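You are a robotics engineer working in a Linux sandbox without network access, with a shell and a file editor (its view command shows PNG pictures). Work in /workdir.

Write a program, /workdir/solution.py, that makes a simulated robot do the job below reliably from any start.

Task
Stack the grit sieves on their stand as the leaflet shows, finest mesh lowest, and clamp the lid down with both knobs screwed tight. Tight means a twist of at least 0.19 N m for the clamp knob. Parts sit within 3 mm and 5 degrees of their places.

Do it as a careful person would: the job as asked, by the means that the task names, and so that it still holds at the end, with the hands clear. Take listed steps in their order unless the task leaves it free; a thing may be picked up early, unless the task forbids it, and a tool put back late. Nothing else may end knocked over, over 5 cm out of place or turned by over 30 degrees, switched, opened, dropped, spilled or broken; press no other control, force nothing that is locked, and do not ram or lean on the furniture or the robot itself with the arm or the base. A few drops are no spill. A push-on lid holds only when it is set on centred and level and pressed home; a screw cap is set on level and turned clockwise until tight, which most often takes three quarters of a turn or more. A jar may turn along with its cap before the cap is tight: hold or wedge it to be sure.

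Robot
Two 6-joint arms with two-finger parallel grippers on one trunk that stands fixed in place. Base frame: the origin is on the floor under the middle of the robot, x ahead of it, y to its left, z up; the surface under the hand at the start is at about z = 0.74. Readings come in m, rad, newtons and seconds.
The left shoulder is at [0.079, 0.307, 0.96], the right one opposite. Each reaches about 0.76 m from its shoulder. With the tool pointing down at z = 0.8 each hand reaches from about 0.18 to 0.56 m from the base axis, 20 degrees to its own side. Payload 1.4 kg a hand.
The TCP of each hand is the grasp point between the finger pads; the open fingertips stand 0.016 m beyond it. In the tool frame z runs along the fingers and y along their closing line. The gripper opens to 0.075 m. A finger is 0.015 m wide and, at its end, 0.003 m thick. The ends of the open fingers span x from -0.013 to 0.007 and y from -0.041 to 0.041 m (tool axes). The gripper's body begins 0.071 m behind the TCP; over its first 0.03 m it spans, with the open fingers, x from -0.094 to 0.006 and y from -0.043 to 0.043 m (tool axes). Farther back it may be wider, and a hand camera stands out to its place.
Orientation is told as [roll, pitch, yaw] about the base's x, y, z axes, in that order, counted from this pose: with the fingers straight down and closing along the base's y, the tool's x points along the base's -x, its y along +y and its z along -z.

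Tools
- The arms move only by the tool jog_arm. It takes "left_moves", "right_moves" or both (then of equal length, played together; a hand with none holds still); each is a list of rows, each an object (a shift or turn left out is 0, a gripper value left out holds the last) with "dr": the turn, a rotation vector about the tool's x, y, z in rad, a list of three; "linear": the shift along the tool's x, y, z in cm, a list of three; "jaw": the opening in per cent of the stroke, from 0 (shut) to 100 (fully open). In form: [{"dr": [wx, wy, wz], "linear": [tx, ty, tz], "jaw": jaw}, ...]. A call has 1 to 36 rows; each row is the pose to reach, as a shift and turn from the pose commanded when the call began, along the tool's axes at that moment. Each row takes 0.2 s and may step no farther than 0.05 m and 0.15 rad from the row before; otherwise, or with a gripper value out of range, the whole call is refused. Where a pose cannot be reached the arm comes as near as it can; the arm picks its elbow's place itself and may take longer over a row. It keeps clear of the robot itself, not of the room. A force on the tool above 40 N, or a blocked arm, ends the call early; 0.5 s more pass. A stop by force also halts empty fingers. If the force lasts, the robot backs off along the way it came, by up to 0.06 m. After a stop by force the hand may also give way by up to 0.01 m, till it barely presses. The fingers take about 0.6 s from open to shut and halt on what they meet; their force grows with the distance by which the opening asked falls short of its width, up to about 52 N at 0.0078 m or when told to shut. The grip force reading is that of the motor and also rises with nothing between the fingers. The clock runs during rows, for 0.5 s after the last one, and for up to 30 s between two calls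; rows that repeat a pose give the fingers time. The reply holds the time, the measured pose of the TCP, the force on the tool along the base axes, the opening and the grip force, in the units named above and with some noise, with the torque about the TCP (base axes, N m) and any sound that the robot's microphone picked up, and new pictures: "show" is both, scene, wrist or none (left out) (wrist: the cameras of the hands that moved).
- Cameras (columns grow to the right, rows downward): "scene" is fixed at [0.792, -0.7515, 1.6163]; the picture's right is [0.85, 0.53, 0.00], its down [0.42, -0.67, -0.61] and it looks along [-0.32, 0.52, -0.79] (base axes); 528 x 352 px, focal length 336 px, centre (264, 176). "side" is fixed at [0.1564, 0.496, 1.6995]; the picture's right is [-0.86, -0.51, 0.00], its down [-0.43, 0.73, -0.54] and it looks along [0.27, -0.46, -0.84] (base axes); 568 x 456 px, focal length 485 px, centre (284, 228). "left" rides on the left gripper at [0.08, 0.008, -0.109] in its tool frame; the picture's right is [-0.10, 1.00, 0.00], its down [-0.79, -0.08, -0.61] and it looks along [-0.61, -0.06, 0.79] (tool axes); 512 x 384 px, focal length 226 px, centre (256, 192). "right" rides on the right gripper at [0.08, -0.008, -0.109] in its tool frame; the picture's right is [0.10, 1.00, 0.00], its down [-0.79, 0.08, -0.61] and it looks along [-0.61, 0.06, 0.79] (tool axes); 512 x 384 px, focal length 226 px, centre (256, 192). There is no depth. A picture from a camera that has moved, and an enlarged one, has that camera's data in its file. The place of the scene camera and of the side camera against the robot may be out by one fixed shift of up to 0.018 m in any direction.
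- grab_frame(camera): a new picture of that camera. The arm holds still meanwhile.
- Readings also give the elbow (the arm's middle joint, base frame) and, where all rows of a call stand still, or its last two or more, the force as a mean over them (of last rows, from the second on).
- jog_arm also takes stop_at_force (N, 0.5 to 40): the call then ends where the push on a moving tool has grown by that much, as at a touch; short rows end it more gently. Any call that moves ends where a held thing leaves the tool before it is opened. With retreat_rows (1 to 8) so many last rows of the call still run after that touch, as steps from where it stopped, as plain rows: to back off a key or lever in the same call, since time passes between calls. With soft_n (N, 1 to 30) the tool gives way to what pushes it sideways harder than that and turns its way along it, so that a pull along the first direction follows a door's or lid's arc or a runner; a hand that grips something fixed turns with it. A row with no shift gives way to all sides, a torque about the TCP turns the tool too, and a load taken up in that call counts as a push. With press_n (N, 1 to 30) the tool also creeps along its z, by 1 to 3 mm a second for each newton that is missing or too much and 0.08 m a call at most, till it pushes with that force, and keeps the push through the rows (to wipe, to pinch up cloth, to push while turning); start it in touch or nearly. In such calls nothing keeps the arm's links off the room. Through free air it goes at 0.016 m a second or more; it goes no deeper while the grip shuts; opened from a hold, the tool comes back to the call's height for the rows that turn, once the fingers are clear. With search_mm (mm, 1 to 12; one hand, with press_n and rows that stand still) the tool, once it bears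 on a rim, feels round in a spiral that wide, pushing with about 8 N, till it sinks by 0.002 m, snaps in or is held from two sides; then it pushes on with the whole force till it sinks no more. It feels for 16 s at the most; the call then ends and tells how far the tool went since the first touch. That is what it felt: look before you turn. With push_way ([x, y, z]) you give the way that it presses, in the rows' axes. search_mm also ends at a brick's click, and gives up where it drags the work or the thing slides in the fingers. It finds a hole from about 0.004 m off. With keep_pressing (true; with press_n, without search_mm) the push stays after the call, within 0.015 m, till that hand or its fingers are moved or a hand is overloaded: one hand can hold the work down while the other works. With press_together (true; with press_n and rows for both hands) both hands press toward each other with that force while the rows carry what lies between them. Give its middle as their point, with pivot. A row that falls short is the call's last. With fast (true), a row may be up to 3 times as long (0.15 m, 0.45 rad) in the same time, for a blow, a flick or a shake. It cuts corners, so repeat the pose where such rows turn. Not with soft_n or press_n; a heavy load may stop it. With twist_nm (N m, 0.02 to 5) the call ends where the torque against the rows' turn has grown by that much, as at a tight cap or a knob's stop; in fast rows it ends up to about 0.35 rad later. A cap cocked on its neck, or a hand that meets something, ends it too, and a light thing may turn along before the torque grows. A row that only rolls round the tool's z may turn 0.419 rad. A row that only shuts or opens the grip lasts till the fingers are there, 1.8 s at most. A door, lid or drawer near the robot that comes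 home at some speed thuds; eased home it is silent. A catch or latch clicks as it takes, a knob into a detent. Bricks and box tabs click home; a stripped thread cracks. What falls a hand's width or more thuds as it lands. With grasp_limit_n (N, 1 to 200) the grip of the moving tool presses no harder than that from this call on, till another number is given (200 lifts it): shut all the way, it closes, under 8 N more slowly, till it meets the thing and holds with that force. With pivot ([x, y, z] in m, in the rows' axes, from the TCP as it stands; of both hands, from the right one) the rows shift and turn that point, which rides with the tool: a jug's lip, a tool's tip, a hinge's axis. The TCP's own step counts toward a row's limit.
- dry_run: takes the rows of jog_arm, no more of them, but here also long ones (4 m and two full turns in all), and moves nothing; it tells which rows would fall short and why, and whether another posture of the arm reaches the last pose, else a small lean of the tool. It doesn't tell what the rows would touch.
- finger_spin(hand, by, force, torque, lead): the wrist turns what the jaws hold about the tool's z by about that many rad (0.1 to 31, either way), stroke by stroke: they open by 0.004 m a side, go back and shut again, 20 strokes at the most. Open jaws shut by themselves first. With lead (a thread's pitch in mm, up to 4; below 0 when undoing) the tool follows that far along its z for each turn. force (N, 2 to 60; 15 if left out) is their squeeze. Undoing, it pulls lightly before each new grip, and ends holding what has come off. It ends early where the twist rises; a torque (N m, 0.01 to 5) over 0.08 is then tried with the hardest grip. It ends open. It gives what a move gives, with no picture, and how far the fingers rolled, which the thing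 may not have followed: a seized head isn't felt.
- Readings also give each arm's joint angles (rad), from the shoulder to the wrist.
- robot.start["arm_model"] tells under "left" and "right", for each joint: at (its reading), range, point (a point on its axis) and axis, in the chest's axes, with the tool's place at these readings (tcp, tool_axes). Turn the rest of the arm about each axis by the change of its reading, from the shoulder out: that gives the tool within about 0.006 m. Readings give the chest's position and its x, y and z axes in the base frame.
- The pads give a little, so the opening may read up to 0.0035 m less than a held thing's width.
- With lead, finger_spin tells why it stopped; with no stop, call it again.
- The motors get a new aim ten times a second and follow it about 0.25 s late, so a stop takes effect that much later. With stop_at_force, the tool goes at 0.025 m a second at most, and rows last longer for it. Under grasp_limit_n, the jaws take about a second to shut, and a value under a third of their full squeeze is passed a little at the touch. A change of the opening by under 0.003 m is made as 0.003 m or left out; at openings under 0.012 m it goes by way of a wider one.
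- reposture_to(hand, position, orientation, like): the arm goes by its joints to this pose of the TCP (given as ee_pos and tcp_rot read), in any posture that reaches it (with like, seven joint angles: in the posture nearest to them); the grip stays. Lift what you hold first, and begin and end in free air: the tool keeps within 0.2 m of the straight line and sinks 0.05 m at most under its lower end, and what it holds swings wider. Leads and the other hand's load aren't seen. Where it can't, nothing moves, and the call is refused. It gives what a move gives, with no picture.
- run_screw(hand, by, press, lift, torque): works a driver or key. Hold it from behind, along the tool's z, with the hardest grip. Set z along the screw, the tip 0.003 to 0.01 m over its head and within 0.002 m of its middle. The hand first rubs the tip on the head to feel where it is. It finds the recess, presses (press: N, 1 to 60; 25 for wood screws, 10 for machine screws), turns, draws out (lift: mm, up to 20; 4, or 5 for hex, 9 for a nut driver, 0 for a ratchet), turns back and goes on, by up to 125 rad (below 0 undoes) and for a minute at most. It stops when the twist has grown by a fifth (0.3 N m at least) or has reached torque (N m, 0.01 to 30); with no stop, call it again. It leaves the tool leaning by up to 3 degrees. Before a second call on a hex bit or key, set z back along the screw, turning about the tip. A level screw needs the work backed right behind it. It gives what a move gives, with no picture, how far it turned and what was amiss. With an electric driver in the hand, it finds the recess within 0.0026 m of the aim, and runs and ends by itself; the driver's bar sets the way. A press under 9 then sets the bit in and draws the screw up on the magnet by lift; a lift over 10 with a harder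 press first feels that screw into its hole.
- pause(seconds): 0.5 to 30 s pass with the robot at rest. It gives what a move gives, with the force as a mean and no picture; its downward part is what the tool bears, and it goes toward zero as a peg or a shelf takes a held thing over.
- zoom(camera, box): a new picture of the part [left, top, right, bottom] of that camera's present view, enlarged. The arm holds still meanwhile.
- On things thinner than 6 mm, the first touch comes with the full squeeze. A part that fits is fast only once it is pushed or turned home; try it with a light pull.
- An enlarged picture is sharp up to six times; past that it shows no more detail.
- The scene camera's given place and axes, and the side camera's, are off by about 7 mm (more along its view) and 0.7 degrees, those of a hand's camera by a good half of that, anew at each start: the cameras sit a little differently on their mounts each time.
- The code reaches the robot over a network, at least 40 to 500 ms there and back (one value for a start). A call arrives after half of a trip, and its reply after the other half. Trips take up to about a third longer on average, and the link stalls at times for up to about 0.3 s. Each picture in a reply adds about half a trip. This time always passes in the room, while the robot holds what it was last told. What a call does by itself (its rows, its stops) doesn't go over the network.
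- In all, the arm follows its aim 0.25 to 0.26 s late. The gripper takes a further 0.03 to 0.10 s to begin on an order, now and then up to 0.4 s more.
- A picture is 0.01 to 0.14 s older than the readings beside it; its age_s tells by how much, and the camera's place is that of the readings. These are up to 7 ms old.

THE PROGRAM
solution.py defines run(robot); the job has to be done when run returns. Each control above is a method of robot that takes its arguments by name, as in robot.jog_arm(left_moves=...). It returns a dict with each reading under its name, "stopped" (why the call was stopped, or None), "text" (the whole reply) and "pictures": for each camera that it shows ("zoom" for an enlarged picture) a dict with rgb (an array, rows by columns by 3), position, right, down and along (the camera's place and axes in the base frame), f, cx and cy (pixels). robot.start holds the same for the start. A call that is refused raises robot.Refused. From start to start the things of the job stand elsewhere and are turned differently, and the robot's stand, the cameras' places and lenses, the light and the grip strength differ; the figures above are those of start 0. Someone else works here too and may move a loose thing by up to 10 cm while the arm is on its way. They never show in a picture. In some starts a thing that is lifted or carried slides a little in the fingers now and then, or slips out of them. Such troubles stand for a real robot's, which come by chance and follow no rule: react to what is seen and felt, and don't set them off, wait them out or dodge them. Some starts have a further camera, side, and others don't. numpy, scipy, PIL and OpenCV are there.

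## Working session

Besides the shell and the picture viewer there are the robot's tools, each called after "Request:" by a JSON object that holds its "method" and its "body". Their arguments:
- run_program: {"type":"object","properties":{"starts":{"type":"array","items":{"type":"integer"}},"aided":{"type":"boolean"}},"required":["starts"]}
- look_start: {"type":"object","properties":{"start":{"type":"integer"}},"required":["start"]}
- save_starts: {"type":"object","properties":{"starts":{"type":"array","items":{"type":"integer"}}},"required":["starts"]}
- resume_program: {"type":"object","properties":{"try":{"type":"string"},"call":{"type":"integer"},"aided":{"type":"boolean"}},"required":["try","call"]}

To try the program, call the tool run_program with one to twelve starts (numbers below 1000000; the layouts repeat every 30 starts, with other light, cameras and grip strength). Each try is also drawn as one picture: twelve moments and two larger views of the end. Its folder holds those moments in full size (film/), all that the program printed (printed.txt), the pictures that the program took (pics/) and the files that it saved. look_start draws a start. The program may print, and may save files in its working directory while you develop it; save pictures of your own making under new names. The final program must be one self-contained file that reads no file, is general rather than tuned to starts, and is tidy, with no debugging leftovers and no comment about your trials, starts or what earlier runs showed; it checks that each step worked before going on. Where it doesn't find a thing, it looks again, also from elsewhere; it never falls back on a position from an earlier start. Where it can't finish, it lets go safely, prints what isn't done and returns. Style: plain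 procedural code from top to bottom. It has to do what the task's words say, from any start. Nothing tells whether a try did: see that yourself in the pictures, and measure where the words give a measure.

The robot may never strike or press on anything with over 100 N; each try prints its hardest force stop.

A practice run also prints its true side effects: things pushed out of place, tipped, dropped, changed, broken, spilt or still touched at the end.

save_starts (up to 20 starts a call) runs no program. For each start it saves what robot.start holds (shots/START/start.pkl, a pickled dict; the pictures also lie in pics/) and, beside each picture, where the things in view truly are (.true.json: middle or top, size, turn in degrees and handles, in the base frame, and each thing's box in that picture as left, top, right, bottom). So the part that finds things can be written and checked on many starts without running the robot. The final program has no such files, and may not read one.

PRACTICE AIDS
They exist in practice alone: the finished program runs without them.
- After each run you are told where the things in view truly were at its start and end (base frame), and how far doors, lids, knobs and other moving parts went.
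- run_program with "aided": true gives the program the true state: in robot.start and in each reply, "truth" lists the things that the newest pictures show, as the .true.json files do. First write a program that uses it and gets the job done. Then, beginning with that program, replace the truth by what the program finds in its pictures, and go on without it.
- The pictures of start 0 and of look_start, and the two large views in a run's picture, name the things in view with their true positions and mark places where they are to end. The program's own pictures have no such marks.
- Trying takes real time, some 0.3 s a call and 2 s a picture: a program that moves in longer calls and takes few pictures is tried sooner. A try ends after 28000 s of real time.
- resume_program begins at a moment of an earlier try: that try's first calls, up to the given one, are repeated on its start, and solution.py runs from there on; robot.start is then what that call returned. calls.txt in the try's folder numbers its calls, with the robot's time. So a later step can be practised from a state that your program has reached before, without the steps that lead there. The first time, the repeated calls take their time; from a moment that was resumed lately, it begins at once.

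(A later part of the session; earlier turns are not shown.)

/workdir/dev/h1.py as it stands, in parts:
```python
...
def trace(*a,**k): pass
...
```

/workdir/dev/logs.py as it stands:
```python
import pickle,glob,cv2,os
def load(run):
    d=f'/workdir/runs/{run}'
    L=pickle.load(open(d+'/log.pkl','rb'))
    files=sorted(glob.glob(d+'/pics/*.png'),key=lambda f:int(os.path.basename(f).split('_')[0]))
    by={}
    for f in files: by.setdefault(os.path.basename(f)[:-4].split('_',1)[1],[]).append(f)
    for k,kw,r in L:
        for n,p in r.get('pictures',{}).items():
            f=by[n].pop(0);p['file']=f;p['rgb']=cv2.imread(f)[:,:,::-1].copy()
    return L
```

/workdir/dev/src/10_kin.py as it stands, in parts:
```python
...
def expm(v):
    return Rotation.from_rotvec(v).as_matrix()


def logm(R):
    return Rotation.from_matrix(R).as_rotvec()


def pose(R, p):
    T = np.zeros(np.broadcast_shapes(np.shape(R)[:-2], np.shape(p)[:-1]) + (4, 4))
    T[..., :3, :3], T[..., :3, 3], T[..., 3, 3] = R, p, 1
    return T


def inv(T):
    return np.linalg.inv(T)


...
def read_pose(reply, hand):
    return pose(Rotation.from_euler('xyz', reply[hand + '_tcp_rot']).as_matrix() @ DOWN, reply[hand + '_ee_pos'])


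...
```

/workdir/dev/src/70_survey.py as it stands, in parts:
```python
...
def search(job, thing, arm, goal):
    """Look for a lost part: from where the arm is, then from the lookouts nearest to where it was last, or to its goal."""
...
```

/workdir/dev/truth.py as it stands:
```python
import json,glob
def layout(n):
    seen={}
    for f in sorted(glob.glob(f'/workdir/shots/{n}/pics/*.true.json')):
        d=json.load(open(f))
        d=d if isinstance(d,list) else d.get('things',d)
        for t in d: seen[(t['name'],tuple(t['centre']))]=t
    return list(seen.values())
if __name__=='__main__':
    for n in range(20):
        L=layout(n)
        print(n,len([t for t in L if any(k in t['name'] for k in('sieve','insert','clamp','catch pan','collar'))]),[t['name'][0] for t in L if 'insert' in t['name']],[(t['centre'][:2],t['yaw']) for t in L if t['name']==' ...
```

View /workdir/runs/039_start257/film.png

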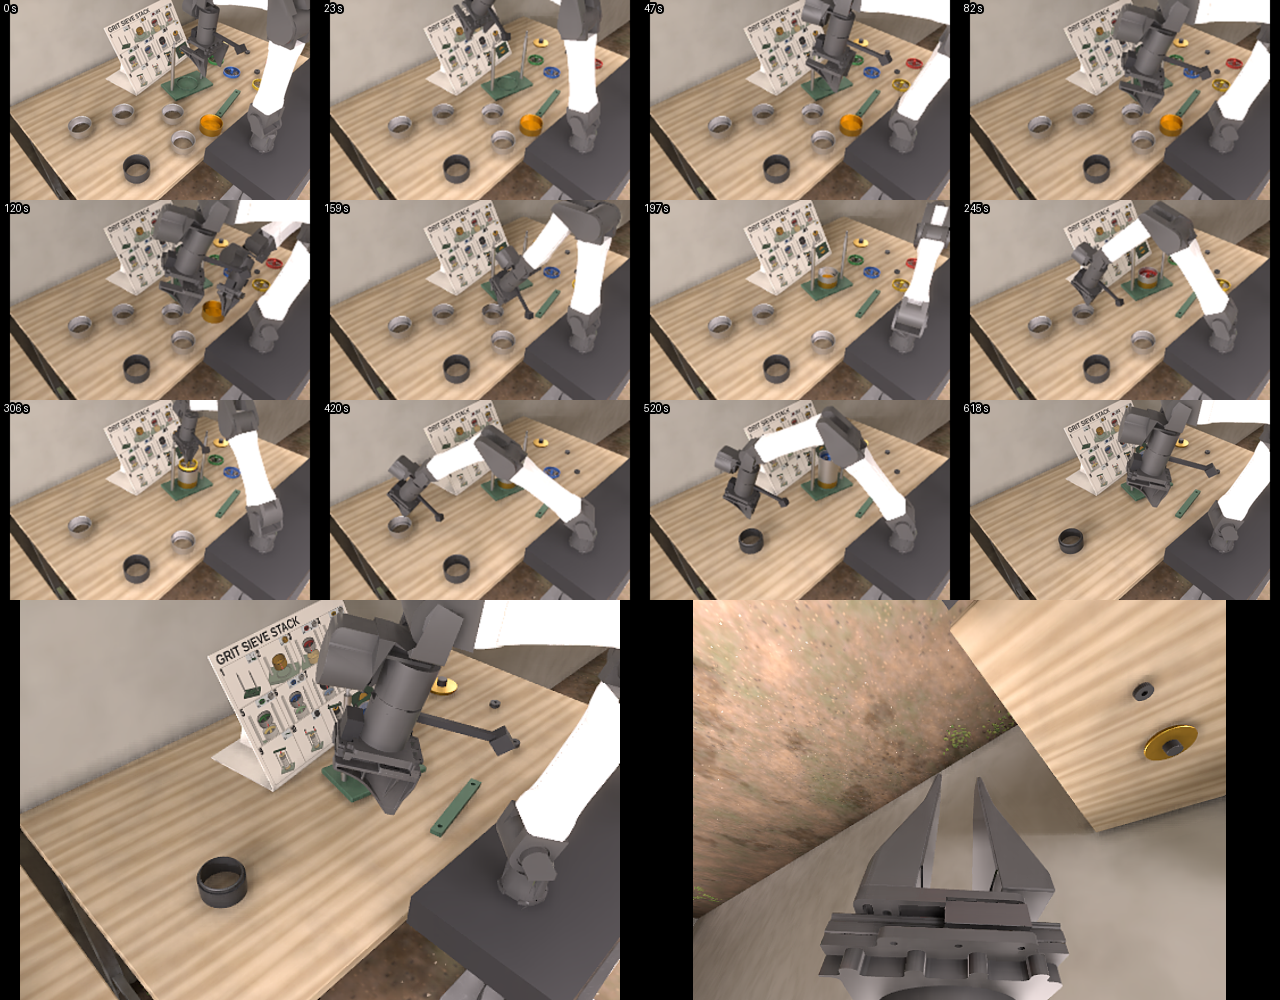

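```bash
cd /workdir/dev; export OMP_NUM_THREADS=1; python - <<'EOF'
from lib import *
L=pickle.load(open('/workdir/runs/039_start242/log.pkl','rb'))
for n,kw,r in L[-2:]:
    print(n,len(kw['right_moves']),r['stopped'],r['right_ee_pos'],r['right_joint angles']);print(r['text'][:500])
EOF
ls ../runs/039_start242/job*; python st.py 039_start251 | tail -8 | cut -c1-420; python st.py 039_start254 | cut -c1-200 | tail -24; python d2.py 039_start2[26] 039_start24[89] 039_start25[1456] 2>&1 | tail -5
```

```text
jog_arm 15 None [0.6881, -0.3001, 0.8297] [-0.086, 1.162, 0.0, 0.759, 0.552, 1.141, -0.414]
time_s: 545.8
left_ee_pos: [0.2248, 0.4623, 1.0453]
left_tcp_rot: [-0.007, -0.321, 0.766]
left_force: [-0.7, -0.8, -0.7]
left_mean force: [0.32, 0.21, 0.14]
left_torque: [0.0, 0.0, -0.01]
left_grip_width: 0.0221
left_grip_force: 0.0
left_joint angles: [-0.784, -0.248, 0.0, 1.772, 1.295, 1.559, -0.016]
left_elbow: [0.028, 0.268, 1.2158]
right_ee_pos: [0.6881, -0.3001, 0.8297]
right_tcp_rot: [0.07, -0.775, 0.452]
right_force: [-1.1, 0.4, 0.0]
right_mean force: [-1.68, 0.41, -0.14]
right_torque: [0
jog_arm 22 None [0.2237, -0.453, 1.0375] [-0.773, -0.202, 0.0, 1.761, 1.349, 1.557, 0.051]
time_s: 550.7
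left_ee_pos: [0.2248, 0.4623, 1.0453]
left_tcp_rot: [-0.007, -0.321, 0.766]
left_force: [-0.4, 0.4, -1.0]
left_mean force: [0.13, -0.13, -0.34]
left_torque: [0.02, -0.02, 0.02]
left_grip_width: 0.0221
left_grip_force: 0.0
left_joint angles: [-0.784, -0.248, 0.0, 1.772, 1.295, 1.559, -0.016]
left_elbow: [0.028, 0.268, 1.2158]
right_ee_pos: [0.2237, -0.453, 1.0375]
right_tcp_rot: [0.026, -0.232, -0.824]
right_force: [1.1, 0.5, 0.1]
right_mean force: [-0.23, -0.06, -0.18]
right_torque
../runs/039_start242/job0066.pkl
../runs/039_start242/job0093.pkl
../runs/039_start242/job0121.pkl
../runs/039_start242/job0153.pkl
../runs/039_start242/job0185.pkl
../runs/039_start242/job0221.pkl
../runs/039_start242/job0249.pkl
../runs/039_start242/job0276.pkl
../runs/039_start242/job0309.pkl
../runs/039_start242/job0338.pkl
../runs/039_start242/job0367.pkl
../runs/039_start242/job0396.pkl
../runs/039_start242/job0397.pkl
 522 collar l20  m m m m d[0.4 -0.8 0.4]0.2 l[4.1 2.2 -0]
 572 lid    r45  m m m m d[-0.3 1.7 0.2]0.1 l[-0.585 -1.7 -0] l[0.447 -0.488 -0] l[-0.026 -0.537 -0]
 625 bar    l45  m m d[0.2 0.8 -1.1]0.1 d[0.1 1.0 -0.3]0.1
 668 knob   r40  m m m m d[0.3 0.1 -0]0.1
 703 knob   r5 * d[-0.4 3.2 -0.7]0.2
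 721 knob   l25  m m m m m d[-0.1 0.1 -0.4]0.1
 763 tighte l40  TIGHT turns 6.0 idle 0.038 [0.296 0.359] [-0.6 -0.8 2.3]
 889 tighte l25  TIGHT turns 6.1 idle 0.0183 [0.305 0.386] [0.1 -0.6 0.5] real time 3942.7 cpu 148.7
== 039_start254 nob bears a twist of 0.29 N m.
A knob bears a twist of 0.34 N m.
The sieves are stacked and clamped.
  85 pan    r30  m m m d[-0.8 -0.6 -0.1]0.3
 127 frame  r30  m m m d[0.6 -0.1 0.5]0.1 l[-0.262 -0.152 -0]
 164 red in r30  m m m d[0.5 -0.2 1.8]0.1 l[-0.737 0.15 -0]
 203 frame  r30  m m m d[-0.1 -0.9 0.5]0.3 l[0.65 1.9 -0]
 237 yellow r0   m m m m d[-0 0 0.9]0.2 l[-0.134 -0.968 -0]
 276 frame  l50  SOUND heard: thud DROPPED frame [0.54 -0.011 0.909] MOVED(frame 57)
 295 frame  r35  m m m d[0.1 0.5 0.6]0.2 l[-0.25 -1.2 0]
 331 green  r25  m m m m m m d[0.4 -0.4 1.3]0.4 l[-1.1 0.073 -0]
 381 frame  l50  m m m m d[-0.1 1.0 0.5]0.1 l[0.662 -0.593 0]
 417 blue i r30  m m m m d[-0.6 -1.5 1.7]0.1 l[0.39 0.957 -0]
 458 collar r35  m m m d[0.5 0.5 0.4]0.1 l[0.13 -0.936 -0]
 496 lid    r40  DROPPED lid [0.577 -0.638 0.81] MOVED(lid 1)
 506 lid    r40  m m m d[-1.0 0.5 0.6]0.0 l[1.7 0.274 0] l[-1.5 0.878 0] l[1.1 -1.0 -0] l[-1.5 -0.376 0]
 549 bar    r30  m m d[1.1 1.1 -0.2]0.3 d[0.2 0.5 0.7]0.8
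 583 knob   r40  m m m d[0.1 0.5 -0.3]0.1
 607 knob   r20  m m d[0.3 0.6 -0.3]0.1
 634 tighte r35  TIGHT turns 6.0 idle 0.0219 [0.363 0.287] [1.1 0.6 -0.5]
 848 tighte r15  TIGHT turns 6.0 idle 0.0164 [0.304 0.34] [-1.1 -0.2 0.2] real time 4010.1 cpu 118.7
let go  x [ 0.3  0.  -0.1 -0.1 -0.2 -0.5 -0.3 -0.1 -0.5 -0.5 -0.5] y [ 0.3  0.4  0.3 -0.1  0.  -0.3 -0.1]
      rms [1.  0.9 1.  0.8 1.3 1.3 1.4 1.2 1.3 1.4 1.6]
end     x [ 0.4  0.1  0.1  0.1  0.1 -0.4 -0.3  0.  -0.4 -0.5 -0.5] y [ 0.2  0.4  0.5  0.3  0.1 -0.4 -0.1]
      rms [1.1 0.9 1.  0.9 1.3 1.3 1.2 1.3 1.1 1.4 1.7]
worst [1.4 2.2 2.2 2.2 2.  2.2 2.  1.4 1.4 2.2]
```

```bash
cd /workdir/dev; export OMP_NUM_THREADS=1; python - <<'EOF'
from lib import *
import re
E=[];A=[];short=[]
for d in sorted(glob.glob('/workdir/runs/03[3-9]*')):
    if not os.path.exists(d+'/log.pkl'): continue
    for l in open(d+'/trace.txt'):
        if ' jog ' in l and 'stopped' not in l: E.append(np.linalg.norm([float(x) for x in re.search(r'err \[(.*?)\]',l)[1].split()]))
    L=pickle.load(open(d+'/log.pkl','rb'));last=None
    for c,(n,kw,r) in enumerate(L):
        if n=='jog_arm' and last is not None and not r['stopped']:
            h='left' if 'left_moves' in kw else 'right';row=kw[h+'_moves'][-1]
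            m=inv(read_pose(last,h)@pose(expm(row['dr']),np.array(row['linear'])/100))@read_pose(r,h);A.append(np.linalg.norm(logm(m[:3,:3])))
            if A[-1]>.07 or np.linalg.norm(m[:3,3])>.012: print(d[-12:],c,len(kw[h+'_moves']),round(A[-1],3),np.round(1000*m[:3,3],1),[t[:90] for t in r['text'].split('\n') if 'short' in t or 'reach' in t])
        if 'left_ee_pos' in r: last=r
print(len(E),np.percentile(E,[50,99,99.9,100]),np.percentile(A,[50,99,99.9,100]))
EOF
cat dr1.py | head -30; cat x7.py x8.py; sed -n '1,160p' src/40_find.py
```

```text
18417 [ 1.3191  5.3228  8.4624 10.8871] [0.0057 0.0239 0.0407 0.0484]
from lib import *
import re
def drops(run):
    L=pickle.load(open(f'/workdir/runs/{run}/log.pkl','rb'))
    for l in open(f'/workdir/runs/{run}/trace.txt'):
        if 'DROPTEST' in l:
            w=l.split();c=int(w[0]);name=w[2].replace('_',' ');at,est=[np.array([float(x) for x in g.split()]) for g in re.findall(r'\[(.*?)\]',l)]
            tr=L[c][2]['truth'];ts=[t for t in tr if NAME.get(t['name'])==name]
            t=min(ts,key=lambda t:np.linalg.norm(np.array(t['centre'][:2])-at[:2])) if ts else None
            yield Record(run=run,name=name,first=int(w[3]),last=c,lost=w[6]=='lost',at=at,est=est,t=t,truth=tr)
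if __name__=='__main__':
  for run in '63 66 70 73 79'.split():
    line=run+': '
    for d in drops('022_start'+run):
        t=d.t
        line+='%s h%d '%(d.name[:3],1000*(d.at[2]-TABLE))+('?' if t is None else 'd%d z%d t%d'%(1000*np.linalg.norm(np.array(t['centre'][:2])-d.at[:2]),1000*(t['foot_top_z'][0]-TABLE),t.get('tilt',0)))+(' L' if d.lost else '')+' | '
    print(line)
def assemble(job):
    if survey(job): return 'survey'
    rng = np.random.default_rng(int(1e5 * job.stand.T[0, 3]))
    parts = [t for t in job.things if not t.seated]
    steps = {}
    for name, x, z in STEPS: steps.setdefault(name, []).append((x, z))
    count = 0
    for thing in [parts[i] for _ in range(2) for i in rng.permutation(len(parts))]:
        if thing.lost or count >= 22: continue
        x, z = steps[thing.name][rng.integers(len(steps[thing.name]))]
        goal = upright(*carry(job.stand.T, np.array([x, 0, 0]))[:2], TABLE + z, yaw_of(job.stand.T))
        move = next_move(job, thing, goal, [])
        if move is None or not take(job, thing, move): continue
        arm = move.arm
        ease, tools = rate(job, arm, thing, move.place, arm.hold[None])
        way = free_way(job, arm, shifted(tools[0, ease.argmax()], UP * rise_at(thing.name, move.place))) if ease.max() > -np.inf else None
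        if way is None:
            put_aside(job, arm); continue
        k = rng.integers(len(way)); count += 1
        q = motor_angles(arm, way[:k + 3]); k0 = max(0, len(q) - 36)
        if k0: jog(job, arm, q[:k0])
        if not arm.part: continue
        rows = [{'dr': logm(s[:3, :3]).tolist(), 'linear': (100 * s[:3, 3]).tolist(), **({'jaw': 100 * (grip_of(thing.name).width + 0.008) / STROKE} if i + k0 >= k else {})}
                for i, s in enumerate(inv(reading_pose(arm, arm.q)) @ reading_pose(arm, q[k0:]))]
        job.robot.jog_arm(**{arm.hand + '_moves': rows})
        r = job.robot.pause(seconds=1.5)
        note_angles(arm, joints(arm.side, inv(mount(arm.side)) @ read_pose(r, arm.hand))); arm.width = r[arm.hand + '_grip_width']
        at = way[k] @ inv(arm.hold)
        move_spot(job, thing, upright(*at[:2, 3])); thing.lost, arm.part = True, None
        first = _CALLS[0]; checkpoint(job)
        scan(job, look(job, arm))
        last = thing.T[:3, 3].copy()
        for entry in sorted([(a, *l) for a in job.arms for l in LOOKOUTS + MORE_LOOKOUTS], key=lambda e: np.linalg.norm(carry(inv(perch(*e) @ e[0].eye), last) - [0, -0.1, 0.33]))[:3]:
            if thing.lost and travel(job, entry[0], perch(*entry), STROKE):
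                for box in HALVES: scan(job, view_of(shoot(job, entry[0], box)))
        job.robot.grab_frame(camera='scene')
        trace('DROPTEST', thing.name.replace(' ', '_'), first, k, len(way), 'lost' if thing.lost else 'found', at[:3, 3], thing.T[:3, 3])
    return 'drop test'
_travel = travel; _RNG = []
def travel(job, arm, goal, jaw=None):
    if not _RNG and hasattr(job,'stand'): _RNG.append(np.random.default_rng(int(1e6 * job.stand.T[0, 3])))
    if not arm.part or _RNG[0].random() > 0.18 or not all(park(job, o) for o in job.arms if o is not arm):
        return _travel(job, arm, goal, jaw)
    way = free_way(job, arm, goal)
    if way is None: return False
    k = _RNG[0].integers(len(way)); q = motor_angles(arm, way[:k + 2]); k0 = max(0, len(q) - 36)
    if k0 and jog(job, arm, q[:k0]): return False
    trace('INJECT', arm.part.name, k, len(way))
    rows = [{'dr': logm(s[:3, :3]).tolist(), 'linear': (100 * s[:3, 3]).tolist(), **({'jaw': 100 * (grip_of(arm.part.name).width + 0.008) / STROKE} if i + k0 >= k else {})}
            for i, s in enumerate(inv(reading_pose(arm, arm.q)) @ reading_pose(arm, q[k0:]))]
    r = job.robot.jog_arm(**{arm.hand + '_moves': rows})
    note_angles(arm, joints(arm.side, inv(mount(arm.side)) @ read_pose(r, arm.hand)))
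    set_jaw(job, arm, 0)
    return False


# ---------------------------------------------------------------- finding things on the table

# Colour against the table's: log of red over green, of blue over green, and of the brightness.
COLOURS = {'pan': (0.35, -1.7, -0.95), 'frame': (-0.08, 0.16, -0.12), 'collar': (-0.08, 0.15, -1.25), 'lid': (-0.1, 0.18, -0.6),
           'red insert': (0.87, 0.07, -0.8), 'yellow insert': (0.1, -1.0, -0.53), 'green insert': (-0.67, -0.38, -0.8),
           'blue insert': (-0.5, 0.68, -0.66), 'knob': (-0.1, 0.18, -0.7), 'bar': (-0.35, 0.02, -0.33), 'stand': (-0.35, 0.03, -0.48)}
# The heights at which the boldest circle of a round part may lie.
RIMS = {'pan': (0.034, 0.02), 'frame': (0.036, 0.02), 'collar': (0.044, 0.02), 'insert': (0.012,), 'lid': (0.012,), 'knob': (0.015,)}
CELL = 0.002
FLOOR_PLAN = np.dstack(np.meshgrid(np.arange(0.12, 0.9, CELL), np.arange(-0.98, 0.76, CELL), indexing='ij'))


def shape_of(name):
    return SHAPES[name.split()[-1]]


def tint(rgb):
    level = np.log(np.asarray(rgb) + 8)
    return np.stack([level[..., 0] - level[..., 1], level[..., 2] - level[..., 1], level.mean(-1)], -1)


def colour_gap(colour, name):
    """Distance from the named thing's colour; up to about 1 is a match."""
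    usual = np.array(COLOURS[name])
    return np.linalg.norm((colour - usual) / ([0.09, 0.09, 0.45] + [0.45, 0.45, 0.15] * abs(usual)), axis=-1)


def is_wood(colour):
    return (abs(colour[..., 0] - 0.15) < 0.12) & (abs(colour[..., 1] + 0.22) < 0.13)


def colour_miss(view, name, T):
    """The colour gap of a thing at T in the camera's frame, judged against the table around it."""
    shape = shape_of(name)
    skin, around = (tint(sample(view.rgb, pixels(view, carry(T, points))[None])[0])[in_sight(view, carry(T, points), [(shape, T)])]
                    for points in (shape.skin, np.vstack([circle(shape.radius + out, 0) for out in (0.025, 0.06)])))
    around = around[is_wood(around)]
    return colour_gap(np.median(skin, 0) - np.median(around, 0), name) if min(len(skin), len(around)) >= 5 else np.inf


def looks_like(view, name, fit):
    """Whether a fit is the named thing; gloss changes colours, so a close fit makes up for some colour."""
    return fit.score > (0.5 if name == 'knob' else 0.3) and colour_miss(view, name, fit.T) < 1 + 3 * max(fit.score - 0.4, 0)


def from_above(view, camera, height):
    """The picture laid on a level plane over the table, and where it has data."""
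    points = carry(inv(camera), np.dstack([FLOOR_PLAN, np.full(FLOOR_PLAN.shape[:2], TABLE + height)]))
    uv = pixels(view, points)
    return sample(view.rgb, uv), (sample(view.free, uv) > 0.99) & (points[..., 2] > 0.03) & (points[..., 2] < view.f / 450)


def circle_spots(view, camera, height, radius, band):
    """Places where the picture has a level circle of about this radius."""
    rgb, valid = from_above(view, camera, height)
    field = edge_field(*gradients(rgb), view.grain) * ndimage.binary_erosion(valid, iterations=3)[..., None]
    reach = int((radius + 2 * band) / CELL)
    v, u = np.mgrid[-reach:reach + 1, -reach:reach + 1]
    ring = np.exp(-((np.hypot(u, v) * CELL - radius) / band) ** 4) * CELL / (2 * np.pi * radius)
    match = sum(cv2.filter2D(field[..., i], -1, ring * wave(2 * np.arctan2(v, u))) for i, wave in enumerate((np.cos, np.sin)))
    match = cv2.GaussianBlur(match, (0, 0), 1)
    tops = np.argwhere((match == ndimage.maximum_filter(match, reach)) & (match > 0.3))
    return [FLOOR_PLAN[i, j] for i, j in sorted(tops, key=lambda top: -match[tuple(top)])[:12]]


def find_round(view, wanted):
    """The names and fits of the wanted round things that the picture shows on the table."""
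    camera, found = camera_of(view), []
    for names, height, radius, band in (([name for name in wanted if name != 'knob'], 0.024, 0.039, 0.006),
                                        ([name for name in wanted if name == 'knob'], 0.015, 0.0128, 0.003)):
        for x, y in circle_spots(view, camera, height, radius, band) if names else ():
            ray = np.array([x, y, TABLE + height]) - camera[:3, 3]
            guesses = []
            for name in names:
                for rim in RIMS[name.split()[-1]]:
                    at = camera[:3, 3] + ray * (TABLE + rim - camera[2, 3]) / ray[2]
                    guess = inv(camera) @ upright(*at[:2])
                    guesses.append((colour_miss(view, name, guess), name, guess))
            matches = []
            for miss, name, guess in sorted(guesses, key=lambda entry: entry[0])[:4]:
                fit = miss < (1.5 if matches else 3) and locate(view, shape_of(name), guess, 0.004, 0.02, 0.05)
                if fit and fit.share > 0.55 and looks_like(view, name, fit):
                    matches.append((name, fit))
            found += sorted(matches, key=lambda match: 0.15 * colour_miss(view, match[0], match[1].T) - match[1].score)[:1]
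    return found


def find_flat(views, name):
    """The likeliest pose of the bar, the stand or the leaflet, from the colours of the table in all the pictures."""
    votes = seen = np.zeros(FLOOR_PLAN.shape[:2])
    for view in views:
        rgb, valid = from_above(view, camera_of(view), 0.0 if name == 'leaflet' else 0.013)
        colour = tint(rgb)
        wood = valid & is_wood(colour)
        if wood.sum() > 500:
            colour -= np.median(colour[wood], 0)
            like = colour[..., 1] - colour[..., 0] > 0.13 if name == 'leaflet' else colour_gap(colour, name) < 1
            votes, seen = votes + (like & valid), seen + valid
    share, rest = (cv2.resize(np.float32(count / (seen + 0.3)), None, fx=0.5, fy=0.5, interpolation=cv2.INTER_AREA)
                   for count in (votes, seen - votes))
    half, yaws = {'bar': ((0.012, 0.095), range(0, 180, 3)), 'stand': ((0.06, 0.1), range(0, 180, 3)),
                  'leaflet': ((0.05, 0.21), range(-30, 31, 2))}[name]
    reach = int((half[1] + 0.04) / (2 * CELL))
    x, y = np.mgrid[-reach:reach + 1, -reach:reach + 1] * 2 * CELL
    best = []
    for yaw in np.radians(yaws):
        out = np.maximum(abs(x * np.cos(yaw) + y * np.sin(yaw)) - half[0], abs(y * np.cos(yaw) - x * np.sin(yaw)) - half[1])
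        inside, border = out < 0, (out >= 0) & (out < 0.016) & ((x * np.cos(yaw) + y * np.sin(yaw) < 0) | (name != 'leaflet'))
        match = np.prod([cv2.filter2D(image, -1, mask / mask.sum(), borderType=cv2.BORDER_CONSTANT)
                         for image, mask in ((share, inside), (rest, border))], 0)
        i, j = np.unravel_index(match.argmax(), match.shape)
        best.append((match[i, j], *(FLOOR_PLAN[2 * i, 2 * j] + CELL / 2), yaw))
    match, x, y, yaw = max(best)
    trace('flat', name, match, level=2)  #dev
    if match < 0.15:
        return None
    return upright(x, y, TABLE, yaw) @ (upright(0.052, 0, 0) if name == 'leaflet' else upright(0, 0, 0, np.pi / 2))


# ---------------------------------------------------------------- the map, and the arms' errors

def new_spot(name, T):
    return Record(name=name, T=T, z=T[2, 3], lost=False, seated=name in ('stand', 'leaflet'))


def on_table(T):
    return T[2, 3] < TABLE + 0.008 and tilt_of(T) < 0.07


def facing(thing, T, heading):
    """The pose T with its x axis toward the heading: a round thing may be turned freely, the bar end for end."""
    if shape_of(thing.name).round:
        y = np.cross(T[:3, 2], heading)
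        y /= np.linalg.norm(y)
        return pose(np.array([np.cross(y, T[:3, 2]), y, T[:3, 2]]).T, T[:3, 3])
    return T if T[:3, 0] @ heading > 0 else T @ upright(0, 0, 0, np.pi)


def move_spot(job, thing, T):
    """Note that a thing now stands at T; its earlier sightings still serve the calibration."""
    former = Record(**vars(thing))
    for sighting in job.sightings:
        if sighting.spot is thing:
            sighting.spot = former
    T = upright(*T[:2, 3], TABLE, yaw_of(T)) if on_table(T) else T
    thing.T, thing.z, thing.lost = T, T[2, 3], False


def add_sighting(job, shot, name, fit, spot=None):
    shape = shape_of(name)
    ray = carry(fit.T, shape.middle)
    doubt = inv(fit.info / 1.5 ** 2 + np.diag([0.02 ** -2] * 3 + [0.3 ** -2] * 3)) + np.diag([0.0005 ** 2] * 3 + [0.012 ** 2] * 3)
    doubt[:3, :3] += np.outer(ray, ray) * (0.5 * np.linalg.norm(ray) / fit.f / shape.radius) ** 2
    doubt *= 100 if name == 'leaflet' else 1
    job.sightings.append(Record(arm=shot.arm, q=shot.q, play=shot.play, name=name, T=fit.T, score=fit.score * fit.share,
                                spot=spot, weight=np.linalg.cholesky(inv(doubt)).T))
```

```bash
cd /workdir/dev && ls src && wc -l src/* && cat src/60_move.py
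```

```text
10_kin.py
20_shapes.py
30_vision.py
40_find.py
50_plan.py
60_move.py
70_survey.py
80_handle.py
90_tighten.py
95_run.py
  191 src/10_kin.py
   59 src/20_shapes.py
  224 src/30_vision.py
  226 src/40_find.py
  304 src/50_plan.py
  138 src/60_move.py
  159 src/70_survey.py
  304 src/80_handle.py
  101 src/90_tighten.py
   41 src/95_run.py
 1747 total


# ---------------------------------------------------------------- moving and looking

def jog(job, arm, angles, jaw=None, **options):
    """Send the arm through readings of its joints, as shifts from where it is; returns why it was stopped, if it was."""
    grip = {} if jaw is None else {'jaw': 100 * jaw / STROKE}
    base = arm.q
    for first in range(0, len(angles), 36):
        batch = np.array(angles[first:first + 36])
        rows = [{'dr': logm(step[:3, :3]).tolist(), 'linear': (100 * step[:3, 3]).tolist(), **grip}
                for step in inv(reading_pose(arm, base)) @ reading_pose(arm, batch)]
        try:
            reply = job.robot.jog_arm(**{arm.hand + '_moves': rows}, **options)
        except job.robot.Refused as refusal:
            trace('REFUSED', refusal)  #dev
            return str(refusal)
        base, reached = batch[-1], joints(arm.side, inv(mount(arm.side)) @ read_pose(reply, arm.hand))
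        trace('jog', arm.hand[0], len(rows), jaw, options or '', 'err', np.round(1000 * (reading_pose(arm, reached) - reading_pose(arm, base))[:3, 3], 1), 'F', reply[arm.hand + '_force'], 'M', reply[arm.hand + '_torque'], 'w', 1000 * reply[arm.hand + '_grip_width'], (reply['stopped'] or '')[:110], level=2)  #dev
        for q in [q for q in batch if not reply['stopped'] and abs(q[0] - base[0]) > 0.01] + [reached]:
            note_angles(arm, q)
        arm.width, arm.force, arm.torque = (reply[arm.hand + key] for key in ('_grip_width', '_force', '_torque'))
        arm.parked = False
        if arm.part and arm.width < 0.4 * grip_of(arm.part.name).width:
            trace('DROPPED', arm.part.name, tool_pose(arm)[:3, 3])  #dev
            print(f'The {arm.part.name} slipped out of the fingers.')
            move_spot(job, arm.part, upright(*held_pose(arm)[:2, 3]))
            arm.part.lost, arm.part = True, None
            return 'the part has left the fingers'
        if reply['stopped'] or abs(reached - base).max() > 0.06:
            return reply['stopped'] or 'the arm fell short'
    return None


def follow(job, arm, poses, jaw=None, **options):
    """Take the true tool through the poses, making up for the play of the first joint."""
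    q = motor_angles(arm, np.array(poses))
    play, bearing = arm.play, arm.q[0]
    for row in q:
        if abs(row[0] - bearing) > 0.0004:
            play, bearing = -np.sign(row[0] - bearing) * PLAY, row[0]
        row[0] += arm.play - play
    return jog(job, arm, q, jaw, **options)


def straight(job, arm, goal, step=0.01, dwell=2, **options):
    """Move the tool along a line and stay at its end for `dwell` rows."""
    start = tool_pose(arm)
    change = np.r_[goal[:3, 3] - start[:3, 3], logm(goal[:3, :3] @ start[:3, :3].T)]
    count = int(max(np.linalg.norm(change[:3]) / step, np.linalg.norm(change[3:]) / 0.08)) + 1
    shares = np.minimum(np.arange(1, count + dwell + 1) / count, 1)
    return follow(job, arm, [nudged(start, share * change, start[:3, 3]) for share in shares], **options)


def settle(job, arm, goal):
    """Move the tool to a pose close by, again if friction leaves it off; returns why it was stopped, if it was."""
    for tries in range(4):
        stopped = straight(job, arm, goal, step=0.006, dwell=3)
        if stopped or np.linalg.norm((tool_pose(arm) - goal)[:2, 3]) < 0.0004 + 0.0002 * tries:
            break
    return stopped


def set_jaw(job, arm, opening):
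    return jog(job, arm, [arm.q] * 4, opening)


def perch(arm, outward, radius, z, pitch, twist=0):
    """A tool pose from its bearing and heading in degrees toward the arm's own side."""
    return from_polar(arm, np.array([-arm.side * np.radians(outward), radius, z - 0.96, -arm.side * np.radians(twist), 0,
                                     np.radians(pitch)]))


def travel(job, arm, goal, jaw=None):
    """Go to the pose by a free way, with the other arm out of the way; returns whether it got there."""
    for other in job.arms:
        if other is not arm and not park(job, other):
            return False
    return go(job, arm, goal, jaw)


def go(job, arm, goal, jaw=None):
    way = free_way(job, arm, goal) if joint_room(motor_angles(arm, goal)) > 0 else None
    return way is not None and not follow(job, arm, [*way, goal, goal], jaw)


def park(job, arm):
    if not arm.parked:
        arm.parked = go(job, arm, perch(arm, 45, 0.22, 1.04, 15))
    return arm.parked


def shoot(job, arm, box):
    """An enlarged picture from the hand's camera, the mean of up to three if they are grainy, with the state of the arm."""
    takes = []
    for _ in range(3):
        picture = dict(job.robot.zoom(camera=arm.hand, box=[int(edge) for edge in box])['pictures']['zoom'])
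        takes.append(picture['rgb'])
        picture['rgb'] = np.mean(takes, 0).round().astype(np.uint8)
        if grain_of(*gradients(np.float32(picture['rgb']))) < 0.014:
            break
    note_angles(arm, joints(arm.side, inv(mount(arm.side)) @ picture_pose(picture) @ inv(arm.lens.T)))
    return Record(picture=picture, arm=arm, q=arm.q, play=arm.play, opening=arm.width + 0.002 * (arm.part is not None))


def view_of(shot):
    view = Record(**vars(make_view(shot.picture, shot.arm.eye)), arm=shot.arm, q=shot.q, play=shot.play)
    hide_gripper(view, shot.opening)
    return view


def look(job, arm, points=None):
    """A view from the hand's camera: enlarged to take in the points, else whole."""
    corner, span = np.zeros(2), arm.lens.size
    if points is not None:
        uv = np.clip(pixels(arm.lens, carry(inv(tool_pose(arm) @ arm.eye), points)), 0, arm.lens.size)
        span = span * np.clip(((uv.max(0) - uv.min(0) + 28) / span).max(), 0.25, 1)
        corner = np.clip((uv.max(0) + uv.min(0) - span) / 2, 0, arm.lens.size - span)
    return view_of(shoot(job, arm, np.r_[corner, corner + span]))


def covers_for(job, view, but):
    """The shapes and poses, in the camera's frame, of the things near the hand that may hide others."""
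    arm, camera = view.arm, camera_of(view)
    covers = [(shape_of(thing.name), inv(camera) @ thing.T) for thing in job.things
              if thing is not but and thing is not arm.part and thing.name != 'leaflet' and not thing.lost
              and np.linalg.norm(thing.T[:2, 3] - camera[:2, 3]) < 0.3]
    return covers + ([(shape_of(arm.part.name), inv(camera) @ held_pose(arm))] if arm.part and arm.part is not but else [])


def sight(job, view, thing, T, across, along, turn, piece=None, **options):
    """The fit of a thing, or a piece of it, that should be near T, with its pose in the room as `world`; None if unseen."""
    camera, shape = camera_of(view), piece or shape_of(thing.name)
    fit = locate(view, shape, inv(camera) @ T, across, along, turn, covers_for(job, view, thing), **options)
    if fit:
        fit.world, fit.view = camera @ fit.T, view
    snap(view, thing, T, fit, covers_for(job, view, thing), (across, along, turn), options)  #dev
    return fit if fit and fit.score > 0.25 else None
```

```bash
cd /workdir/dev && cat src/80_handle.py
```

```text
# ---------------------------------------------------------------- taking and setting down

def outline_of(thing, T):
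    return carry(T, hull_points(thing.name))


def check_hold(job, view):
    """Measure how the part sits in the fingers, where it may have slid or turned; returns whether it was seen."""
    arm = view.arm
    tool, T = tool_pose(arm), held_pose(arm)
    x, y, z = inv(arm.eye)[:3, :3].T
    lever = carry(inv(arm.hold @ arm.eye), shape_of(arm.part.name).middle) - carry(inv(arm.eye), PAD)
    slides = np.array([np.r_[0.004 * x, 0, 0, 0], np.r_[0.004 * z, 0, 0, 0], 0.1 * np.r_[np.cross(y, lever), y]])
    fit = sight(job, view, arm.part, T, 0.002, 0.002, 0.03)
    slid = sight(job, view, arm.part, T, 0.001, 0.001, 0.02, slides=slides)
    if slid and (not fit or slid.score > fit.score + 0.06):
        fit = slid
    if fit:
        arm.hold = inv(facing(arm.part, fit.world, np.cross(tool[:3, 1], UP))) @ tool
    return fit is not None


def back_off(job, arm, rise):
    straight(job, arm, shifted(tool_pose(arm), UP * rise), dwell=1)


def take(job, thing, move):
    """Pick the thing up as planned, coming along its axis; returns whether it is in the hand."""
    arm, grip, name = move.arm, grip_of(thing.name), thing.name
    planned, rise, hover = thing.T, rise_at(name, thing.T), shape_of(name).height - grip.tip + 0.01
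    tool, axis, flat = move.tool, planned[:3, 2], on_table(planned)
    if not travel(job, arm, shifted(tool, axis * rise), grip.opening):
        return False
    if flat:
        before = [other.T for other in job.things]
        scan(job, look(job, arm))
        if any(np.linalg.norm((other.T - T)[:3, 3]) > 0.008 for other, T in zip(job.things, before)):
            return False
    for height in (hover, 0):
        view = look(job, arm, outline_of(thing, thing.T))
        fit = sight(job, view, thing, thing.T, 0.003, 0.003, 0.02 if flat else 0.04)
        if not fit or fit.score < 0.35:
            straight(job, arm, shifted(tool, axis * rise))
            thing.lost = True
            return False
        if flat:
            add_sighting(job, view, name, fit, thing)
            calibrate(job)
        else:
            move_spot(job, thing, fit.world)
        seen = camera_of(view) @ fit.T
        turn = logm(seen[:3, :3] @ planned[:3, :3].T) * (UP if flat else 1)
        tool = nudged(move.tool, np.r_[(seen - planned)[:3, 3], turn], planned[:3, 3])
        if height:
            straight(job, arm, shifted(tool, axis * height))
    blocked_way = straight(job, arm, shifted(tool, axis * hover), dwell=0) or straight(job, arm, tool, stop_at_force=12)
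    if not blocked_way:
        set_jaw(job, arm, 0)
    trace('width', 1000 * arm.width)  #dev
    if not blocked_way and 0.4 * grip.width < arm.width < grip.width + 0.004:
        arm.part, arm.hold = thing, move.hold
    else:
        set_jaw(job, arm, grip.opening)
    straight(job, arm, shifted(tool, axis * rise))
    if arm.part:
        check_hold(job, look(job, arm, outline_of(thing, held_pose(arm))))
    return arm.part is not None


def step_aside(job, arm):
    """The shortest shift of the hand from which the held bar leaves both studs in sight, or None."""
    tool = tool_pose(arm)
    view = Record(f=arm.lens.f, centre=arm.lens.centre, eye=arm.eye, free=np.ones(arm.lens.size[::-1].astype(int), np.float32))
    hide_gripper(view, arm.width)
    tips = carry(job.stand.T, np.vstack([circle(0.007, z, 8) + [x, 0, 0] for x in (-POST, POST) for z in (0.235, STUD_TOP)]))
    shifts = [side * tool[:3, 1] + back * np.cross(UP, tool[:3, 1]) + up * UP
              for side in np.arange(-0.08, 0.081, 0.01) for back in np.arange(-0.02, 0.061, 0.01) for up in (0, 0.02, 0.04)]
    for shift in sorted(shifts, key=np.linalg.norm):
        seen = in_sight(view, carry(inv(shifted(tool, shift) @ arm.eye), tips), [(SHAPES['bar'], inv(arm.hold @ arm.eye))])
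        if seen.all() and joint_room(motor_angles(arm, shifted(tool, 1.25 * shift))) > 0.02:
            return shift
    return None


def see_stand(job, arm, *doubt):
    """The stand's pose as the hand sees it from where it is, or None."""
    view = look(job, arm, carry(job.stand.T, np.array([(x, 0, z) for x in (-0.09, 0.09) for z in (0, STUD_TOP)])))
    fit = sight(job, view, job.stand, job.stand.T, *doubt)
    return fit and fit.world


def see_studs(job, arm):
    """The stand's pose, seen from a little aside because the held bar hides the studs; or None."""
    tool, shift = tool_pose(arm), step_aside(job, arm)
    trace('aside', shift)  #dev
    if shift is not None:
        if not go(job, arm, shifted(tool, 1.25 * shift)) or straight(job, arm, shifted(tool, shift), step=0.004):
            return None
    stand = see_stand(job, arm, 0.003, 0.003, 0.01)
    if stand is not None and shift is not None:
        straight(job, arm, shifted(tool, (stand - job.stand.T)[:3] @ [0, 0, SHOULDER, 1]), step=0.006)
    return stand


def see_host(job, view, host):
    """The pose of what the held part is to sit on, or None. A stud is too thin to show its distance; the map tells that."""
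    if view.arm.part.name == 'knob':
        slides = np.c_[np.diag([0.0004, 0.002, 0.0004]) @ view.arm.eye[:3, :3], np.zeros((3, 3))]
        fit = sight(job, view, host, host.T, 0.0002, 0.0002, 0.001, slides=slides)
    else:
        fit = sight(job, view, host, host.T, 0.003, 0.003, 0.01)
    return fit and fit.world


def line_up(job, arm, aim, host, offset):
    """Bring the held part just above its seat by what the camera shows; returns the pose to lower it to, or None."""
    thing, seat, grip = arm.part, inv(host.T) @ aim, grip_of(arm.part.name)
    clear = grip.sink + 0.004
    seen = see_studs(job, arm) if thing.name == 'bar' else None
    for tries in range(6):
        if not arm.part:
            return None
        view = look(job, arm, np.vstack([outline_of(thing, held_pose(arm)), outline_of(thing, aim)]))
        if not check_hold(job, view):
            return None
        seen = seen if thing.name == 'bar' else see_host(job, view, host)
        if seen is None:
            return None
        aim = upright(*((seen @ seat)[:3, 3] + offset), yaw_of(seen @ seat))
        miss = (held_pose(arm) - aim)[:3, 3] - UP * clear
        trace('miss', np.round(1000 * miss, 1), 'tilt', np.degrees(tilt_of(held_pose(arm))), 'yaw', np.degrees(yaw_of(inv(aim) @ held_pose(arm))))  #dev
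        if abs(miss[2]) < 0.003 and np.hypot(*miss[:2]) < grip.slack + 0.00015 * tries and tilt_of(held_pose(arm)) < 0.02:
            break
        if settle(job, arm, shifted(aim, UP * clear) @ arm.hold):
            return None
    return aim


def lower(job, arm, aim):
    """Lower the held part straight down to the height of `aim`; returns whether it got there level.

    A leaning hand gives way forward as it presses, so a part that catches on an edge is drawn back once, to let it slip in.
    """
    stopped = straight(job, arm, shifted(tool_pose(arm), UP * (aim - held_pose(arm))[2, 3] - UP * 0.001), step=0.004, stop_at_force=12)
    if arm.part and not stopped and held_pose(arm)[2, 3] > aim[2, 3] + 0.0025:
        trace('rock', np.round(1000 * (held_pose(arm) - aim)[:3, 3], 1))  #dev
        tool = tool_pose(arm)
        back = np.cross(UP, tool[:3, 1])
        follow(job, arm, [shifted(tool, 0.001 * (k * back - UP)) for k in (1, 2, 3, 4, 5, 6, 6, 4, 2, 1, 1, 1)])
    hidden = arm.part and 'insert' in arm.part.name and not on_table(aim)
    if not arm.part or not (hidden or check_hold(job, look(job, arm, outline_of(arm.part, aim)))):
        return False
    trace('down', np.round(1000 * (held_pose(arm) - aim)[:3, 3], 1), 'tilt', np.degrees(tilt_of(held_pose(arm))))  #dev
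    return held_pose(arm)[2, 3] < aim[2, 3] + 0.003 and tilt_of(held_pose(arm)) < 0.04


def lean_of(job, arm, limit):
    """The level shift, no longer than `limit`, that takes the held part onto the stand's axis; zero if that isn't seen."""
    stand, T = see_stand(job, arm, 0.002, 0.001, 0.003), held_pose(arm)
    lean = np.zeros(3) if stand is None else (carry(stand, UP * (T[2, 3] - TABLE)) - T[:3, 3]) * [1, 1, 0]
    trace('lean', 1000 * lean)  #dev
    return lean * limit / max(np.linalg.norm(lean), limit)


def centre(job, arm):
    """Draw the top of the stack, by the part in the hand, onto the stand's axis: the play of its joints adds up.

    A ring or insert is drawn a little farther back, as the next part will push it forward. The lid goes round the axis in
    a shrinking spiral, which takes the rings below it along.
    """
    level = shifted(tool_pose(arm), UP * 0.0007)
    if arm.part.name != 'lid':
        settle(job, arm, shifted(level, lean_of(job, arm, 0.002) + 0.0006 * np.cross(UP, level[:3, 1])))
        return
    spiral = np.tile(circle(0.0035, 0, 12), (3, 1)) * np.minimum(np.linspace(1.5, 0, 36), 1)[:, None]
    for tries in range(4):
        lean = lean_of(job, arm, 0.003)
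        if not arm.part or tries and np.linalg.norm(lean) < 0.0006:
            break
        goal = shifted(level, (tool_pose(arm) - level)[:3, 3] * [1, 1, 0] + lean)
        follow(job, arm, [shifted(goal, step) for step in spiral])


def is_at(fit, aim):
    return (fit is not None and np.linalg.norm((fit.world - aim)[:2, 3]) < 0.006 and tilt_of(fit.world) < 0.055
            and fit.world[2, 3] < aim[2, 3] + 0.0035)


def check_seat(job, arm, thing, aim):
    """Look at a part that was let go, from higher up if in doubt, and note where it is; returns whether it is at `aim`.

    The ring of an insert blends into its mirror image in the frame, so its peg may vouch for it.
    """
    sunk, fit = 'insert' in thing.name and not on_table(aim), None
    level, clear = tool_pose(arm), rise_at(thing.name, aim)
    for rise in (0.002, clear) if thing.name == 'bar' else (clear, clear + 0.04):
        straight(job, arm, shifted(level, UP * rise), dwell=1)
        view = look(job, arm, outline_of(thing, aim))
        fit = max(filter(None, [fit, sight(job, view, thing, aim, 0.003, 0.003, 0.04)]),
                  key=lambda fit: fit.score + 0.05 * is_at(fit, aim), default=None)
        sure = fit is not None and fit.score > 0.4
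        if sure and is_at(fit, aim):
            break
        peg = sight(job, view, thing, aim, 0.003, 0.002, 0.01, SHAPES['peg']) if sunk and not sure else None
        if is_at(peg, aim) and peg.score > 0.38:
            return True
    if rise < clear:
        back_off(job, arm, clear - rise)
    if not fit:
        thing.lost = True
    elif not is_at(fit, aim):
        trace('NOT SEATED')  #dev
        move_spot(job, thing, fit.world)
    elif not sunk:
        add_sighting(job, fit.view, thing.name, fit, thing)
        calibrate(job)
    return is_at(fit, aim)


def put(job, arm, place, host=None, ahead=0.0, aside=0.0):
    """Set the held part down at the place, lined up with its host if it has one; returns whether it was let go there."""
    thing, grip, rise = arm.part, grip_of(arm.part.name), rise_at(arm.part.name, place)
    ease, tools = rate(job, arm, thing, place, arm.hold[None])
    if ease.max() == -np.inf or not travel(job, arm, shifted(tools[0, ease.argmax()], UP * rise)):
        return False
    aim = tools[0, ease.argmax()] @ inv(arm.hold)
    if host:
        y, z = tool_pose(arm)[:3, 1:3].T
        aim = line_up(job, arm, aim, host, ahead * np.cross(y, UP) + aside * y - 0.0022 * z * [1, 1, 0] * (thing.name == 'knob'))
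    else:
        check_hold(job, look(job, arm, outline_of(thing, held_pose(arm))))
        straight(job, arm, shifted(aim, UP * 0.012) @ arm.hold, stop_at_force=12)
    stages = (0.018, 0) if host and thing.name == 'bar' else (0,)
    if aim is None or not all(arm.part and lower(job, arm, shifted(aim, UP * stage)) for stage in stages):
        back_off(job, arm, place[2, 3] + rise - held_pose(arm)[2, 3])
        return False
    if host and host is not job.stand:
        centre(job, arm)
        aim = upright(*held_pose(arm)[:2, 3], aim[2, 3])
    arm.part = None
    set_jaw(job, arm, grip.opening)
    move_spot(job, thing, upright(*aim[:2, 3], place[2, 3], yaw_of(aim)))
    thing.seated = check_seat(job, arm, thing, aim) and host is not None
    return True


def put_aside(job, arm):
    """Set the held part down at a free place nearby; returns whether the hand is empty."""
    thing = arm.part
    places = sorted(rests(job, thing), key=lambda T: (not on_table(T), np.linalg.norm((T - held_pose(arm))[:2, 3])))
    for T in [T for T in places if rate(job, arm, thing, T, arm.hold[None])[0].max() > 0][:5]:
        if arm.part:
            put(job, arm, T)
    return arm.part is None


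def drag(job, bar):
    """Turn the bar on the table with the fingertips; returns whether there was a way to."""
    way = best_drag(job, bar)
    if way.merit == -np.inf or not travel(job, way.arm, shifted(way.first, UP * 0.07), 0):
        return False
    if not straight(job, way.arm, way.first, stop_at_force=8):
        straight(job, way.arm, way.last, stop_at_force=8)
    back_off(job, way.arm, 0.07)
    bar.lost = True
    return search(job, bar, way.arm, bar.T)


def let_go(job, arm):
    """Empty the hand: at a free place if one can be reached, else by lowering the part until it touches."""
    if arm.part and not put_aside(job, arm):
        straight(job, arm, shifted(tool_pose(arm), UP * (TABLE - held_pose(arm)[2, 3])), stop_at_force=6)
        arm.part = None
        set_jaw(job, arm, min(arm.width + 0.016, STROKE))
        back_off(job, arm, 0.06)


def bring(job, thing, host, x, z):
    """Seat the thing on its host, at x along the stand and z above the table; returns whether it sits there."""
    arm, failed = job.arms[0], []
    for _ in range(14):
        checkpoint(job)  #dev
        goal = upright(*carry(host.T, np.array([x, 0, 0]))[:2], TABLE + z, yaw_of(host.T))
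        if thing.seated or thing.lost and not search(job, thing, arm, goal):
            break
        move = next_move(job, thing, goal, failed)
        if move is None:
            if thing.name == 'bar' and on_table(thing.T) and drag(job, thing):
                continue
            break
        arm = move.arm
        if not take(job, thing, move):
            failed += [move] * (not thing.lost)
            continue
        for ahead, aside in (0, 0), (1, 0), (-1, 0), (0, 1), (0, -1), (2, 0), (-2, 0):
            if arm.part:
                put(job, arm, move.place, host if move.place is goal else None,
                    ahead * (0.0025 if thing.name == 'bar' else 0.0014), aside * 0.0012)
        failed += [move] * (arm.part is not None)
        if arm.part and not put_aside(job, arm):
            break
    return thing.seated
```

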